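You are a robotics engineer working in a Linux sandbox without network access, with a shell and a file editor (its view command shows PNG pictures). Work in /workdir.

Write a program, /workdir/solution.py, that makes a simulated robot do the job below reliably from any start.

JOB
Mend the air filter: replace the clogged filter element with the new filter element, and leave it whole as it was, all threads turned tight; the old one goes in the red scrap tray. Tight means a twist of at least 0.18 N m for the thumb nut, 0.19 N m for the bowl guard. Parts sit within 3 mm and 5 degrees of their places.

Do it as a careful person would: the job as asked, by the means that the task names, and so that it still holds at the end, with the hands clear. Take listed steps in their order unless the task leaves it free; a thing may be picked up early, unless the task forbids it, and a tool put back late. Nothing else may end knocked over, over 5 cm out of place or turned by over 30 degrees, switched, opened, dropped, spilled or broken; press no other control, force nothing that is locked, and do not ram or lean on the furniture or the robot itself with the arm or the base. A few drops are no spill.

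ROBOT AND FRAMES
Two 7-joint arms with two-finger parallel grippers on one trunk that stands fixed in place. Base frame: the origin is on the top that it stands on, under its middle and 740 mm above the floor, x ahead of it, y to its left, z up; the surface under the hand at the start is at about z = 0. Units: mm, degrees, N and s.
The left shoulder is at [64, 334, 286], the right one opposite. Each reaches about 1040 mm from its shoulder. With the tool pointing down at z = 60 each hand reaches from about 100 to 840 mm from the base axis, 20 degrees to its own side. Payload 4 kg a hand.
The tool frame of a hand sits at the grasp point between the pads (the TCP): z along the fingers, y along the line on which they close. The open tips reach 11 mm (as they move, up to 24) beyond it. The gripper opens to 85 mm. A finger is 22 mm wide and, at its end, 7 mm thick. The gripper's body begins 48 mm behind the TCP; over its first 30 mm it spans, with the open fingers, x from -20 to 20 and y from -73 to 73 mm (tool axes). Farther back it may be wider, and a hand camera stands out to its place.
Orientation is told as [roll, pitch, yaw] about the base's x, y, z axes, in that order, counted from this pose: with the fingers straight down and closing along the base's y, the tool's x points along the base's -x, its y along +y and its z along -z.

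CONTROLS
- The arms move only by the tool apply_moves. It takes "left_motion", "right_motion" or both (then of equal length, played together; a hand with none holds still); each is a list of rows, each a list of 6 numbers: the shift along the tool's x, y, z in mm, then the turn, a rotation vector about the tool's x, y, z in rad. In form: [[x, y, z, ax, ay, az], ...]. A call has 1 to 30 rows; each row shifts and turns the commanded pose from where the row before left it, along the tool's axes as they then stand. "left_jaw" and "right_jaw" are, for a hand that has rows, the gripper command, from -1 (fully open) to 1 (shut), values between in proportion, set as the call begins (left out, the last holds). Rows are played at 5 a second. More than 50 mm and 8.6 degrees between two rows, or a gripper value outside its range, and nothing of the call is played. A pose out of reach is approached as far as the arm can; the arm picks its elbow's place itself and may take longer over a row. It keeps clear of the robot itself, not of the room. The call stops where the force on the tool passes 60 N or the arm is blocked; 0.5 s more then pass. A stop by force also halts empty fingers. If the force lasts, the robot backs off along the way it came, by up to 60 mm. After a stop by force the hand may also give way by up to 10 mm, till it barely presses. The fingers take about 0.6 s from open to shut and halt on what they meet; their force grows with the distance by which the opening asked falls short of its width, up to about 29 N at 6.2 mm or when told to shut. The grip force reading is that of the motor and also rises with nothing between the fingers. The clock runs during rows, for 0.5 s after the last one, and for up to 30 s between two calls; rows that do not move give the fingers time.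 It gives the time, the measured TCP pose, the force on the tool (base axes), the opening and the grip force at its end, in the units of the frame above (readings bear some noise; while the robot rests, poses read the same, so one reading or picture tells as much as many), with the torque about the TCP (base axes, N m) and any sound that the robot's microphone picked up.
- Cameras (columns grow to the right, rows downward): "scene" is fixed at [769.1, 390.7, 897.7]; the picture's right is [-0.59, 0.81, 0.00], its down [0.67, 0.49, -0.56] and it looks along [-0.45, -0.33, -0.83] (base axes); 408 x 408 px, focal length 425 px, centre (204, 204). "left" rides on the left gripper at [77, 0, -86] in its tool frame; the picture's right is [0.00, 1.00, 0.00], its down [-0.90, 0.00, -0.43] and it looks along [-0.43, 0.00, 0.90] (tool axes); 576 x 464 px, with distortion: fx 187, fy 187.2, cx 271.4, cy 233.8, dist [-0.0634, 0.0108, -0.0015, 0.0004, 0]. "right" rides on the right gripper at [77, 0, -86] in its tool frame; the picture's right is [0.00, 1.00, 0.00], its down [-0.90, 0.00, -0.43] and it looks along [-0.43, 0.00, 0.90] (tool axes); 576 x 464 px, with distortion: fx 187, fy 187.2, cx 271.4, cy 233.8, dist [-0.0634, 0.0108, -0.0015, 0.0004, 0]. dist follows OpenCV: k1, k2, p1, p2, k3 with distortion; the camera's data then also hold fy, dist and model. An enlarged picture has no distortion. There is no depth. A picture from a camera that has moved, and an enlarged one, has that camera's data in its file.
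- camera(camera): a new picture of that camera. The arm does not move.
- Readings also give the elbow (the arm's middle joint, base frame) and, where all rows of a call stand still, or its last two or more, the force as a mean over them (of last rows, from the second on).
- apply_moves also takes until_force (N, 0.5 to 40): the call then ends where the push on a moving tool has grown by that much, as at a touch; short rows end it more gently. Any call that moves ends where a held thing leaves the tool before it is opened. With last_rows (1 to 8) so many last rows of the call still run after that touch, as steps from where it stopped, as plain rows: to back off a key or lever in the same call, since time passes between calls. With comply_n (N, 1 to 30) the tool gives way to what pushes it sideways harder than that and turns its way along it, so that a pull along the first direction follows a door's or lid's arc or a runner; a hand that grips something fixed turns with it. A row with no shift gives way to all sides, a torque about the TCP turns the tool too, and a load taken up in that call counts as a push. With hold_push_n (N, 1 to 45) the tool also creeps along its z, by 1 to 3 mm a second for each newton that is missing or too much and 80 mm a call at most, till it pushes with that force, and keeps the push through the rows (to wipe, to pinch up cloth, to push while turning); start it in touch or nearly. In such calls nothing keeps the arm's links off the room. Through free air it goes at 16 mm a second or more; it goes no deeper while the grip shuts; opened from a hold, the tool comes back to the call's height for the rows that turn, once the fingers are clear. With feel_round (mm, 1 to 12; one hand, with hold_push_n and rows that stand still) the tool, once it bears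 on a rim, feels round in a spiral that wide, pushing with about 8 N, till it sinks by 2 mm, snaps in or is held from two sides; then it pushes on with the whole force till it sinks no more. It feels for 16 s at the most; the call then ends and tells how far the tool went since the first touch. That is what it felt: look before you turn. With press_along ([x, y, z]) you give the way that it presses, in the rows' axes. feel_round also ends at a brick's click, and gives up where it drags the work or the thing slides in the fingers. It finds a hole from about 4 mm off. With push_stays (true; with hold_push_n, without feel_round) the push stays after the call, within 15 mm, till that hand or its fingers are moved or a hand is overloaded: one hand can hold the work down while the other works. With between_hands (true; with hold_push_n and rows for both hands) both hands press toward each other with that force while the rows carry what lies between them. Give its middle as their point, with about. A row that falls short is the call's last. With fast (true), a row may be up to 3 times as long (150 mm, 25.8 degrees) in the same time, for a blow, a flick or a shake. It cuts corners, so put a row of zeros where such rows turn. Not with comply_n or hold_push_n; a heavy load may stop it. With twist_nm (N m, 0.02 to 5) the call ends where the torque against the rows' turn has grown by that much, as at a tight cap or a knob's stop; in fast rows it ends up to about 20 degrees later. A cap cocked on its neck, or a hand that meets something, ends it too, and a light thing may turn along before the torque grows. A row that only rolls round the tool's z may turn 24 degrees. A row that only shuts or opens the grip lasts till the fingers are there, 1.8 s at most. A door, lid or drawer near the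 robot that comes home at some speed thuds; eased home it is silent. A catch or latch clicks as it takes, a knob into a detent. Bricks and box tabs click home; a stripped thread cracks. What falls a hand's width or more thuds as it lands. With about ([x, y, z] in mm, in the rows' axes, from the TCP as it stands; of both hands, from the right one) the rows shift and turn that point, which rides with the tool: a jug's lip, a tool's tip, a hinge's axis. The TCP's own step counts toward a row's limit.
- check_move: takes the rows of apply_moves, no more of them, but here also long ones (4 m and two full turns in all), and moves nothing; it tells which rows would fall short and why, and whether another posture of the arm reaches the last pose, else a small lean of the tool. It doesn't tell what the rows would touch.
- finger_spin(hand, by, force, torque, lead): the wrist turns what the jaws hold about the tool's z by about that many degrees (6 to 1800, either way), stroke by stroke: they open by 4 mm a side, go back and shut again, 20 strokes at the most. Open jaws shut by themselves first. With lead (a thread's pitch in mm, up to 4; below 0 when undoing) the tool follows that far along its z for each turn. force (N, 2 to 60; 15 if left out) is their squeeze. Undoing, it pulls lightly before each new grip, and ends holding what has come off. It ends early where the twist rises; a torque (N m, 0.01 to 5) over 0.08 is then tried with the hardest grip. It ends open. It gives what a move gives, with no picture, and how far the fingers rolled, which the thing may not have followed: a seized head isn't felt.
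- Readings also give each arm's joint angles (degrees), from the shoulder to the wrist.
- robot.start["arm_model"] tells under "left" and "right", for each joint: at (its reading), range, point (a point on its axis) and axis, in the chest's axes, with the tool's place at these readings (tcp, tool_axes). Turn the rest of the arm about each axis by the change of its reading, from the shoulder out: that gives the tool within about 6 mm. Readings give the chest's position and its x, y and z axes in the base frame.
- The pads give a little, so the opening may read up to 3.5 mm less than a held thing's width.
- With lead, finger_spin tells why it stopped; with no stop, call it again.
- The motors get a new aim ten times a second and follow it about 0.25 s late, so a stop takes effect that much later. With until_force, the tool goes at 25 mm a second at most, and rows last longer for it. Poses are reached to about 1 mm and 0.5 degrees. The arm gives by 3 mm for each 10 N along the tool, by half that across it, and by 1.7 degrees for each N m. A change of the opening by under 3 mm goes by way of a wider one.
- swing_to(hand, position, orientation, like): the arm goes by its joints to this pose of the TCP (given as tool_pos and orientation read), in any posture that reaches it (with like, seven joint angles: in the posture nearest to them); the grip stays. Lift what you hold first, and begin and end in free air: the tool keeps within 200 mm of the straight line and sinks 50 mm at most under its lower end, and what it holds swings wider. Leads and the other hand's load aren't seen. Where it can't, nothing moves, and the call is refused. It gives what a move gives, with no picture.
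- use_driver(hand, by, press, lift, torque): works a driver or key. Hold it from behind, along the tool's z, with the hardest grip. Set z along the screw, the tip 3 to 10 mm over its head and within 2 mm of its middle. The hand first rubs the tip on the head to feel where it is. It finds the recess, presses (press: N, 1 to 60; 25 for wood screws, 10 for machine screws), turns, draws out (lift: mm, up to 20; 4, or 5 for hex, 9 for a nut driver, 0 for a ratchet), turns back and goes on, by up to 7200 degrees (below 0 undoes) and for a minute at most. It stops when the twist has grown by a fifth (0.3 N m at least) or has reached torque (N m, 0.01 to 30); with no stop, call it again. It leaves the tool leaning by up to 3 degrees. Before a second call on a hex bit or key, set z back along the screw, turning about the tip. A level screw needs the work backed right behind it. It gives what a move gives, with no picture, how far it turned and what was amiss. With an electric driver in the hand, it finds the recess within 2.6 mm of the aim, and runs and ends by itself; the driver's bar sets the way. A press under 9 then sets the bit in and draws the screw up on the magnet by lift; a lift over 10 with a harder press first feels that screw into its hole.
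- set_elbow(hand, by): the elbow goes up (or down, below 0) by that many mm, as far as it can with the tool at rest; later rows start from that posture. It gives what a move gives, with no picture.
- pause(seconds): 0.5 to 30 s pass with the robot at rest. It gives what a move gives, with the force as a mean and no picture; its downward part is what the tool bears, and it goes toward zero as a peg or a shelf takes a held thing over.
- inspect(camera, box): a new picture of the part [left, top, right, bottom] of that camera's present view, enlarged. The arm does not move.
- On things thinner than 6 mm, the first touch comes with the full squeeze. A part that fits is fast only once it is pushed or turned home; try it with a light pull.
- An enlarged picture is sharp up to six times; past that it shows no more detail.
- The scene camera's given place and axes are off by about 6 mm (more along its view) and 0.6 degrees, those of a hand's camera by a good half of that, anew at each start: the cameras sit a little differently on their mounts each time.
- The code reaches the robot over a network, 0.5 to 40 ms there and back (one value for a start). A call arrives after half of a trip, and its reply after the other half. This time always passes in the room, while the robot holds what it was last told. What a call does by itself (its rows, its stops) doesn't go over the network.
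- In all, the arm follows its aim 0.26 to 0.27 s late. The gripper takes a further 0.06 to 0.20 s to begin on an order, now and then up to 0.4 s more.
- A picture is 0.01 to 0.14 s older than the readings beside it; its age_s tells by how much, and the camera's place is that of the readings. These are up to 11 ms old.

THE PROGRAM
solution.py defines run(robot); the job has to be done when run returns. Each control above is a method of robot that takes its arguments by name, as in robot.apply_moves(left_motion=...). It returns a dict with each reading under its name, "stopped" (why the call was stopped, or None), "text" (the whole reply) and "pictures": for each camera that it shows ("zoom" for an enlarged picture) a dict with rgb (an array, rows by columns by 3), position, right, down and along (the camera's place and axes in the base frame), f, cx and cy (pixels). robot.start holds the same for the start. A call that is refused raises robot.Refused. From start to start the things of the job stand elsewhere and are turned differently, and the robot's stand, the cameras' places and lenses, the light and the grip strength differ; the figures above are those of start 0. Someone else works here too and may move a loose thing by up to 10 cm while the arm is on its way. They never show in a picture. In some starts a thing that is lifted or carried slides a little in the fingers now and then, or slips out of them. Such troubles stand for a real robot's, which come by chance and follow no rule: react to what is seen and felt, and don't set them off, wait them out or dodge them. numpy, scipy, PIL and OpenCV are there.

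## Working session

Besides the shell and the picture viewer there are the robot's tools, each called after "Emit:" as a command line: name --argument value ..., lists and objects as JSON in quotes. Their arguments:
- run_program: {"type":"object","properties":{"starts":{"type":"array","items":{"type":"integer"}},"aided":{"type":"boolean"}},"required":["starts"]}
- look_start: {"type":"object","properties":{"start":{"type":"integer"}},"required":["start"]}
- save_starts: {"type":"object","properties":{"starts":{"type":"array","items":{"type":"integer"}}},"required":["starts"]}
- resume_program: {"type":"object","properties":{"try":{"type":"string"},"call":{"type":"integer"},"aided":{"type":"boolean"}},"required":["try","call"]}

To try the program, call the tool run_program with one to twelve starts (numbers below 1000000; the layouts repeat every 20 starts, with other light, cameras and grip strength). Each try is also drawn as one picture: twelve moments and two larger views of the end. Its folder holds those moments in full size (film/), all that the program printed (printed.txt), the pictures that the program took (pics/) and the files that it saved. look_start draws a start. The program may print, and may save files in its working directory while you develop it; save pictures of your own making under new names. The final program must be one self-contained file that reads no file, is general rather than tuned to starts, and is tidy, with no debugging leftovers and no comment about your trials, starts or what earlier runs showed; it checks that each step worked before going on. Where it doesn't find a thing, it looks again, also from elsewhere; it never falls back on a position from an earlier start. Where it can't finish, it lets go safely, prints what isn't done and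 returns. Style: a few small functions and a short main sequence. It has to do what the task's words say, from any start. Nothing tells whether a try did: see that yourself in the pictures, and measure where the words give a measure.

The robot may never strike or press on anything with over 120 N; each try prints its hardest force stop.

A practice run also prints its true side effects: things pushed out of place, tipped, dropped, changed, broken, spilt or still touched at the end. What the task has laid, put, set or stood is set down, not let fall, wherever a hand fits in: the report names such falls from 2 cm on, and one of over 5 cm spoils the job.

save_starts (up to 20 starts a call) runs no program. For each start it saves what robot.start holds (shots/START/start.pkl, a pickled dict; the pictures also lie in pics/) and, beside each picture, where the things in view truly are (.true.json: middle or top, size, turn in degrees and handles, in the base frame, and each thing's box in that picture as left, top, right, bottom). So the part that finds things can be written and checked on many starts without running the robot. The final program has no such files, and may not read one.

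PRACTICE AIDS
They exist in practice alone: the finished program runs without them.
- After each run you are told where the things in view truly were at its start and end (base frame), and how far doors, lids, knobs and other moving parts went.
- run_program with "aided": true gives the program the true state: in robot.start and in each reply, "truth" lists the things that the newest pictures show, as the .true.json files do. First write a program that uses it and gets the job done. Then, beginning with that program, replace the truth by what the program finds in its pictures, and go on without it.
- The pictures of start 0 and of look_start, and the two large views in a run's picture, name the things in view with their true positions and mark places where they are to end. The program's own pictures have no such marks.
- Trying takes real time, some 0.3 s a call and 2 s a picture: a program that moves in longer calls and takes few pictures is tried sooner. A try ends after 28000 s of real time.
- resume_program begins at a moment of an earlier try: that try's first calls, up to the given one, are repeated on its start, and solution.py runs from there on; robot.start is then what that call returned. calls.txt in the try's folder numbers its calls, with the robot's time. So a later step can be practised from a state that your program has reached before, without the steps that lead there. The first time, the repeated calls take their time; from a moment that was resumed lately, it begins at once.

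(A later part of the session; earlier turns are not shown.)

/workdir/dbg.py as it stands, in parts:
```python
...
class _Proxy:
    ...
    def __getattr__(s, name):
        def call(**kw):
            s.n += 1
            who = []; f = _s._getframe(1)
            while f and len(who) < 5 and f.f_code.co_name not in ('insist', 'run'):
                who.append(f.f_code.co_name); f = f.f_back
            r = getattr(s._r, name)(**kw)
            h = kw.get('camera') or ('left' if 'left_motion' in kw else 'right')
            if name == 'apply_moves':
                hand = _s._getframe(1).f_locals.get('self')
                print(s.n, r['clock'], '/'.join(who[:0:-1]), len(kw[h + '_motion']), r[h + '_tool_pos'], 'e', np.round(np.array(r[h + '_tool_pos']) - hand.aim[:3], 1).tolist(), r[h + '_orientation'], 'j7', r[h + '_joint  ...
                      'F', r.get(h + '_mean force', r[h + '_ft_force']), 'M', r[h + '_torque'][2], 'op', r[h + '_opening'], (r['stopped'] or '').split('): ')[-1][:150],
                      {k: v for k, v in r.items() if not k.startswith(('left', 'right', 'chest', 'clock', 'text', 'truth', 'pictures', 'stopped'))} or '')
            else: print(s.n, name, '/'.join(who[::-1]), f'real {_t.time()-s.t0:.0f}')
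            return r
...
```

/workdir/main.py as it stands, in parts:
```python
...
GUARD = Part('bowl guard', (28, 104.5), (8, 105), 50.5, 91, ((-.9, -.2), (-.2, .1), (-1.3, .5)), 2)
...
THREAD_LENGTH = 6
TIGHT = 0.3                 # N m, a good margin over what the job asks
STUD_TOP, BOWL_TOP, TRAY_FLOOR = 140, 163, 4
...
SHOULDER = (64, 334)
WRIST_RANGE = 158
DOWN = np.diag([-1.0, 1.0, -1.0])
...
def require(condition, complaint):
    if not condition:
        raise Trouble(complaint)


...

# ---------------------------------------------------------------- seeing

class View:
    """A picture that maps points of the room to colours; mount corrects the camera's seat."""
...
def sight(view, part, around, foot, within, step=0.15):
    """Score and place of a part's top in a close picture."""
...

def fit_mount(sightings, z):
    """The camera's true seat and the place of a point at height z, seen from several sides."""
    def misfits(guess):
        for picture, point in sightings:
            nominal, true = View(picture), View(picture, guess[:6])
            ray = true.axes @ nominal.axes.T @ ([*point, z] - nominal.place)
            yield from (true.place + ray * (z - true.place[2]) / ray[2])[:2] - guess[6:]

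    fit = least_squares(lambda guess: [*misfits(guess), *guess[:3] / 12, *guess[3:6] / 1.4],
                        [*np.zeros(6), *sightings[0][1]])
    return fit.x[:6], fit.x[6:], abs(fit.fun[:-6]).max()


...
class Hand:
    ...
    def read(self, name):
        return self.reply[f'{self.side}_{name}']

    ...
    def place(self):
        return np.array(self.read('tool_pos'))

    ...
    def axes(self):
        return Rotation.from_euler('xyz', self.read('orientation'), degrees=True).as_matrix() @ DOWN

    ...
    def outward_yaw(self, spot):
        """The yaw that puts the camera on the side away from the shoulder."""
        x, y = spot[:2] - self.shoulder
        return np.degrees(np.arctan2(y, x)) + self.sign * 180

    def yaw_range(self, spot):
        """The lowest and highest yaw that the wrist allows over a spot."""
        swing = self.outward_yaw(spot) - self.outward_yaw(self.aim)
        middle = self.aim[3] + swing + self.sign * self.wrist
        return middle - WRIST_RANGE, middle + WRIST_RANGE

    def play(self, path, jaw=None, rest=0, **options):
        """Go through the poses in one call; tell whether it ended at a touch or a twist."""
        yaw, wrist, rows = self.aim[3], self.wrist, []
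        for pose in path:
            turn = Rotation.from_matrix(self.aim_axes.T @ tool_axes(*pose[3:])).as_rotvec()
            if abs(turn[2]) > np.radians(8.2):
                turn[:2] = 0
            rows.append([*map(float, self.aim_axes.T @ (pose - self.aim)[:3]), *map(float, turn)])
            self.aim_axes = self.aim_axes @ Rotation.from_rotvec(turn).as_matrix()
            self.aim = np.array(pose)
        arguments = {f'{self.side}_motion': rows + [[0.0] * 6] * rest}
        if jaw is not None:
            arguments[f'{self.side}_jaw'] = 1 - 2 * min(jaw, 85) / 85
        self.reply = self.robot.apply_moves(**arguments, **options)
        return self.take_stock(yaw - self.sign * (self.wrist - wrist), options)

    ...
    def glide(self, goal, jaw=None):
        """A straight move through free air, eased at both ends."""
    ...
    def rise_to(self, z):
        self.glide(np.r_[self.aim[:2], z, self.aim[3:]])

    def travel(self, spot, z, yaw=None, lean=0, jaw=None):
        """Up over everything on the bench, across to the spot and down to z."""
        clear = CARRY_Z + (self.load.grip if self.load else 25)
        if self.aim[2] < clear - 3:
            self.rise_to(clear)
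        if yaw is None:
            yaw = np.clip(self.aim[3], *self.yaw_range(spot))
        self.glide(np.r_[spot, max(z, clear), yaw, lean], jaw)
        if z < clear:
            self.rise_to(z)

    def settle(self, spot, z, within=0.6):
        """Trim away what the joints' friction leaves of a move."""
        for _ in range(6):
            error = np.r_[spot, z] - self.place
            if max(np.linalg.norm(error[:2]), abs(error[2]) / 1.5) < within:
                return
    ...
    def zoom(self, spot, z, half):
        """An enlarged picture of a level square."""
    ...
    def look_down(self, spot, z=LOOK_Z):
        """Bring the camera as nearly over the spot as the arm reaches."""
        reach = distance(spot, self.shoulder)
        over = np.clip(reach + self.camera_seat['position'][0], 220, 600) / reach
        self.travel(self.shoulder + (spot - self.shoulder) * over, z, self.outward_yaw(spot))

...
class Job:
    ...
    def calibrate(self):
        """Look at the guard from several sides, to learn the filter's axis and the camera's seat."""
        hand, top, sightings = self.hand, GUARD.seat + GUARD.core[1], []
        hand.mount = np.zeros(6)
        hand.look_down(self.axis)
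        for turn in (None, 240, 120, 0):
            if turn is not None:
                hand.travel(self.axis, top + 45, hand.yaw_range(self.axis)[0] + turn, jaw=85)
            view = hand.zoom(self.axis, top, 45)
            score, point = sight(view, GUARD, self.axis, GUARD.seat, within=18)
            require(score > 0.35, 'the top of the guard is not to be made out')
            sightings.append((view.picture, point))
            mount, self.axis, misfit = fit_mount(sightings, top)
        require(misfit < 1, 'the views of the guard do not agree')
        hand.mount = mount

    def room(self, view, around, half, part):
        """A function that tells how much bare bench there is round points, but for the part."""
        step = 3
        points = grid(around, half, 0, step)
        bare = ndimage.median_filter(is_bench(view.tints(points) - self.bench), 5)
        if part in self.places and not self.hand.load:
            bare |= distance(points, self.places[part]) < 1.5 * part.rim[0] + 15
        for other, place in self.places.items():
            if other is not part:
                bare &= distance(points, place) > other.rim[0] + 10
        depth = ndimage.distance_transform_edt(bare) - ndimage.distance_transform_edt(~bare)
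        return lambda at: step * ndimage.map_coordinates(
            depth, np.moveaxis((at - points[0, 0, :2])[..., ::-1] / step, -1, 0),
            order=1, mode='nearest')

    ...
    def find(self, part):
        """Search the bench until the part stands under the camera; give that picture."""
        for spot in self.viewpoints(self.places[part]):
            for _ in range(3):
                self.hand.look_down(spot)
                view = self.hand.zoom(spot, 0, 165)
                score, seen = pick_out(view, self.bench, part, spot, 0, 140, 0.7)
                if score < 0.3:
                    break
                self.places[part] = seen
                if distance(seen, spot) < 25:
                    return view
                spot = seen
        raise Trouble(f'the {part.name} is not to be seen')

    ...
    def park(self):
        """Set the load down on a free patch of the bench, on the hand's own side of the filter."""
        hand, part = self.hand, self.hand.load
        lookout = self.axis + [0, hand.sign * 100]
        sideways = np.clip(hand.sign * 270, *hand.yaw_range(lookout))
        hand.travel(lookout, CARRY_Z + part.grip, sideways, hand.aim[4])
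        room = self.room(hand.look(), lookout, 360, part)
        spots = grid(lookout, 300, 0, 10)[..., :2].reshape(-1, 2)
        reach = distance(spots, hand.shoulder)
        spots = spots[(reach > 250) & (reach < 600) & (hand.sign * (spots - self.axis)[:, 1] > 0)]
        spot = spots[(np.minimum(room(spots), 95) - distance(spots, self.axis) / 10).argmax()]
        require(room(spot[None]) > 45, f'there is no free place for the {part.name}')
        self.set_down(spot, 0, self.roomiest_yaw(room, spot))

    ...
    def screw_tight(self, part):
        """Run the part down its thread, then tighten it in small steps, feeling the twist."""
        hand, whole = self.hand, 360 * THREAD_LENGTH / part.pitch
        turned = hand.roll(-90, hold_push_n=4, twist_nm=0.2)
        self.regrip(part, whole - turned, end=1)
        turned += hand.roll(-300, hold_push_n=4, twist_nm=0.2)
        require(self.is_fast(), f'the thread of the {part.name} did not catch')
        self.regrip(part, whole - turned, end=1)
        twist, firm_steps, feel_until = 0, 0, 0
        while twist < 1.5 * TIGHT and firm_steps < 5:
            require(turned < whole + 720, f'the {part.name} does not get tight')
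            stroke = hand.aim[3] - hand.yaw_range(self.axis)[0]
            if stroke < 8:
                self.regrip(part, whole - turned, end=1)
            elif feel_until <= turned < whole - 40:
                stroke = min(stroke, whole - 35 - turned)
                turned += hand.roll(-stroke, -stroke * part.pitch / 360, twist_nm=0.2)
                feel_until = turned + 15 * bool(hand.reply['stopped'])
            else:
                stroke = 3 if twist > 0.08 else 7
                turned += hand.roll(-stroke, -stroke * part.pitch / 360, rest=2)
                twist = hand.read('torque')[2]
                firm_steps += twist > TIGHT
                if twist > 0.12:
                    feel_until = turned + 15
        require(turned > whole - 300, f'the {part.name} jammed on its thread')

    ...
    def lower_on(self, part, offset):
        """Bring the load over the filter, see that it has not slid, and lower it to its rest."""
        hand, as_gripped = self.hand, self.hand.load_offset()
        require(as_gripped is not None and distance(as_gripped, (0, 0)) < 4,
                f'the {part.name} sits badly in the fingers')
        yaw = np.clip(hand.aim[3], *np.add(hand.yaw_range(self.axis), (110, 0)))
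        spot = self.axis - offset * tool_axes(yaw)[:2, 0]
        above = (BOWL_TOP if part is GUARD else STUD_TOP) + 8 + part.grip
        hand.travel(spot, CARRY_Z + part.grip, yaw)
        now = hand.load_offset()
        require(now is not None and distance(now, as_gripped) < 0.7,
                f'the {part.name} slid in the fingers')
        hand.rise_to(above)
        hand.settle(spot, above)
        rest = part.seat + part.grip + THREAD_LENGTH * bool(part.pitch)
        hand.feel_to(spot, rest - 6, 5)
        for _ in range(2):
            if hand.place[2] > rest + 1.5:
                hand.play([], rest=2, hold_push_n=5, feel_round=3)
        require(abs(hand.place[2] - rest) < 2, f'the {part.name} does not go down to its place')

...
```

```bash
cd /workdir && cp main.py old/main_v1.py && cat > ed.py <<'E'
class Ed:
    def __init__(s,f='main.py'): s.f=f; s.s=open(f).read()
    def rep(s,a,b):
        assert s.s.count(a)==1,(a,s.s.count(a)); s.s=s.s.replace(a,b)
    def between(s,a,b,new):
        assert s.s.count(a)==1,(a,s.s.count(a)); i=s.s.index(a); j=s.s.index(b,i+1); s.s=s.s[:i]+new+s.s[j:]
    def save(s): open(s.f,'w').write(s.s)
E
python3 - <<'E'
from ed import Ed
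e=Ed()
e.between("        swing = self.outward_yaw(spot)","\n    def play","        return self.outward_yaw(spot) + np.array([-WRIST_RANGE, WRIST_RANGE])\n")
e.rep("WRIST_RANGE = 158","WRIST_RANGE = 160")
e.rep("TIGHT = 0.3                 # N m","TIGHT = 0.26                # N m")
e.rep("twist < 1.5 * TIGHT and firm_steps < 5","twist < 1.7 * TIGHT and firm_steps < 4")
e.between("def fit_mount","\n\n# ------",'''def fit_mount(sightings, z):
    """The camera's true seat and the place of a point at height z, seen from several sides."""
    def misfits(guess):
        for view, point in sightings:
            true = View(view.picture, guess[:6])
            ray = true.axes @ view.axes.T @ ([*point, z] - view.place)
            yield from (true.place + ray * (z - true.place[2]) / ray[2])[:2] - guess[6:]

    fit = least_squares(lambda guess: [*misfits(guess), *guess[:3] / 12, *guess[3:6] / 1.4],
                        [*np.zeros(6), *sightings[0][1]])
    return fit.x[:6], fit.x[6:], abs(fit.fun[:-6]).max()
''')
e.between("        hand, top, sightings =","    def room",'''        hand, top, sightings = self.hand, GUARD.seat + GUARD.core[1], []

        def take_in(view, within, step):
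            score, point = sight(view, GUARD, self.axis, GUARD.seat, within, step)
            require(score > 0.35, 'the top of the guard is not to be made out')
            return view, point

        hand.look_down(self.axis)
        for turn, height in ((None, None), (240, 45), (120, 45), (0, 45), (0, 0)):
            if turn is not None:
                hand.travel(self.axis, top + height, hand.yaw_range(self.axis)[0] + turn, jaw=85)
            sightings.append(take_in(hand.zoom(self.axis, top, 45), 18, 0.4))
            hand.mount, self.axis, _ = fit_mount(sightings, top)
        sightings = [take_in(View(view.picture, hand.mount), 3, 0.15) for view, _ in sightings]
        hand.mount, self.axis, misfit = fit_mount(sightings, top)
        require(misfit < 1, 'the views of the guard do not agree')

''')
e.rep('''        if self.aim[2] < clear - 3:
            self.rise_to(clear)
        if yaw is None:
            yaw = np.clip(self.aim[3], *self.yaw_range(spot))
        self.glide(np.r_[spot, max(z, clear), yaw, lean], jaw)
        if z < clear:
            self.rise_to(z)
''','''        if yaw is None:
            yaw = np.clip(self.aim[3], *self.yaw_range(spot))
        goal = np.r_[spot, z, yaw, lean]
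        if np.linalg.norm(np.delete(goal - self.aim, 2)) > 5:
            if self.aim[2] < clear - 3:
                self.rise_to(clear)
            self.glide(np.r_[spot, max(z, clear), yaw, lean], jaw)
            if z >= clear:
                return
        self.glide(goal, jaw)
''')
e.rep("spots = spots[(reach > 250) & (reach < 600) & (hand.sign * (spots - self.axis)[:, 1] > 0)]","spots = spots[(reach > 250) & (reach < 600) & (spots[:, 0] > 200)\n                      & (hand.sign * (spots - self.axis)[:, 1] > 0)]")
e.rep("np.minimum(room(spots), 95)","np.minimum(room(spots), 85)")
e.rep('''        for _ in range(2):
            if hand.place[2] > rest + 1.5:''','''        for _ in range(3):
            if hand.place[2] > rest + 1.5:''')
e.rep("*np.add(hand.yaw_range(self.axis), (110, 0))","*hand.yaw_range(self.axis) + (100, 0)")
e.save()
s=open('dbg.py').read().replace("'op', r[h + '_opening'],","'el', r[h+'_elbow'][2], 'gf', r[h+'_grip_force'], 'op', r[h + '_opening'],");open('dbg.py','w').write(s)
E
python3 -c "import main"; cat main.py dbg.py > solution.py
```

```text
(no output)
```

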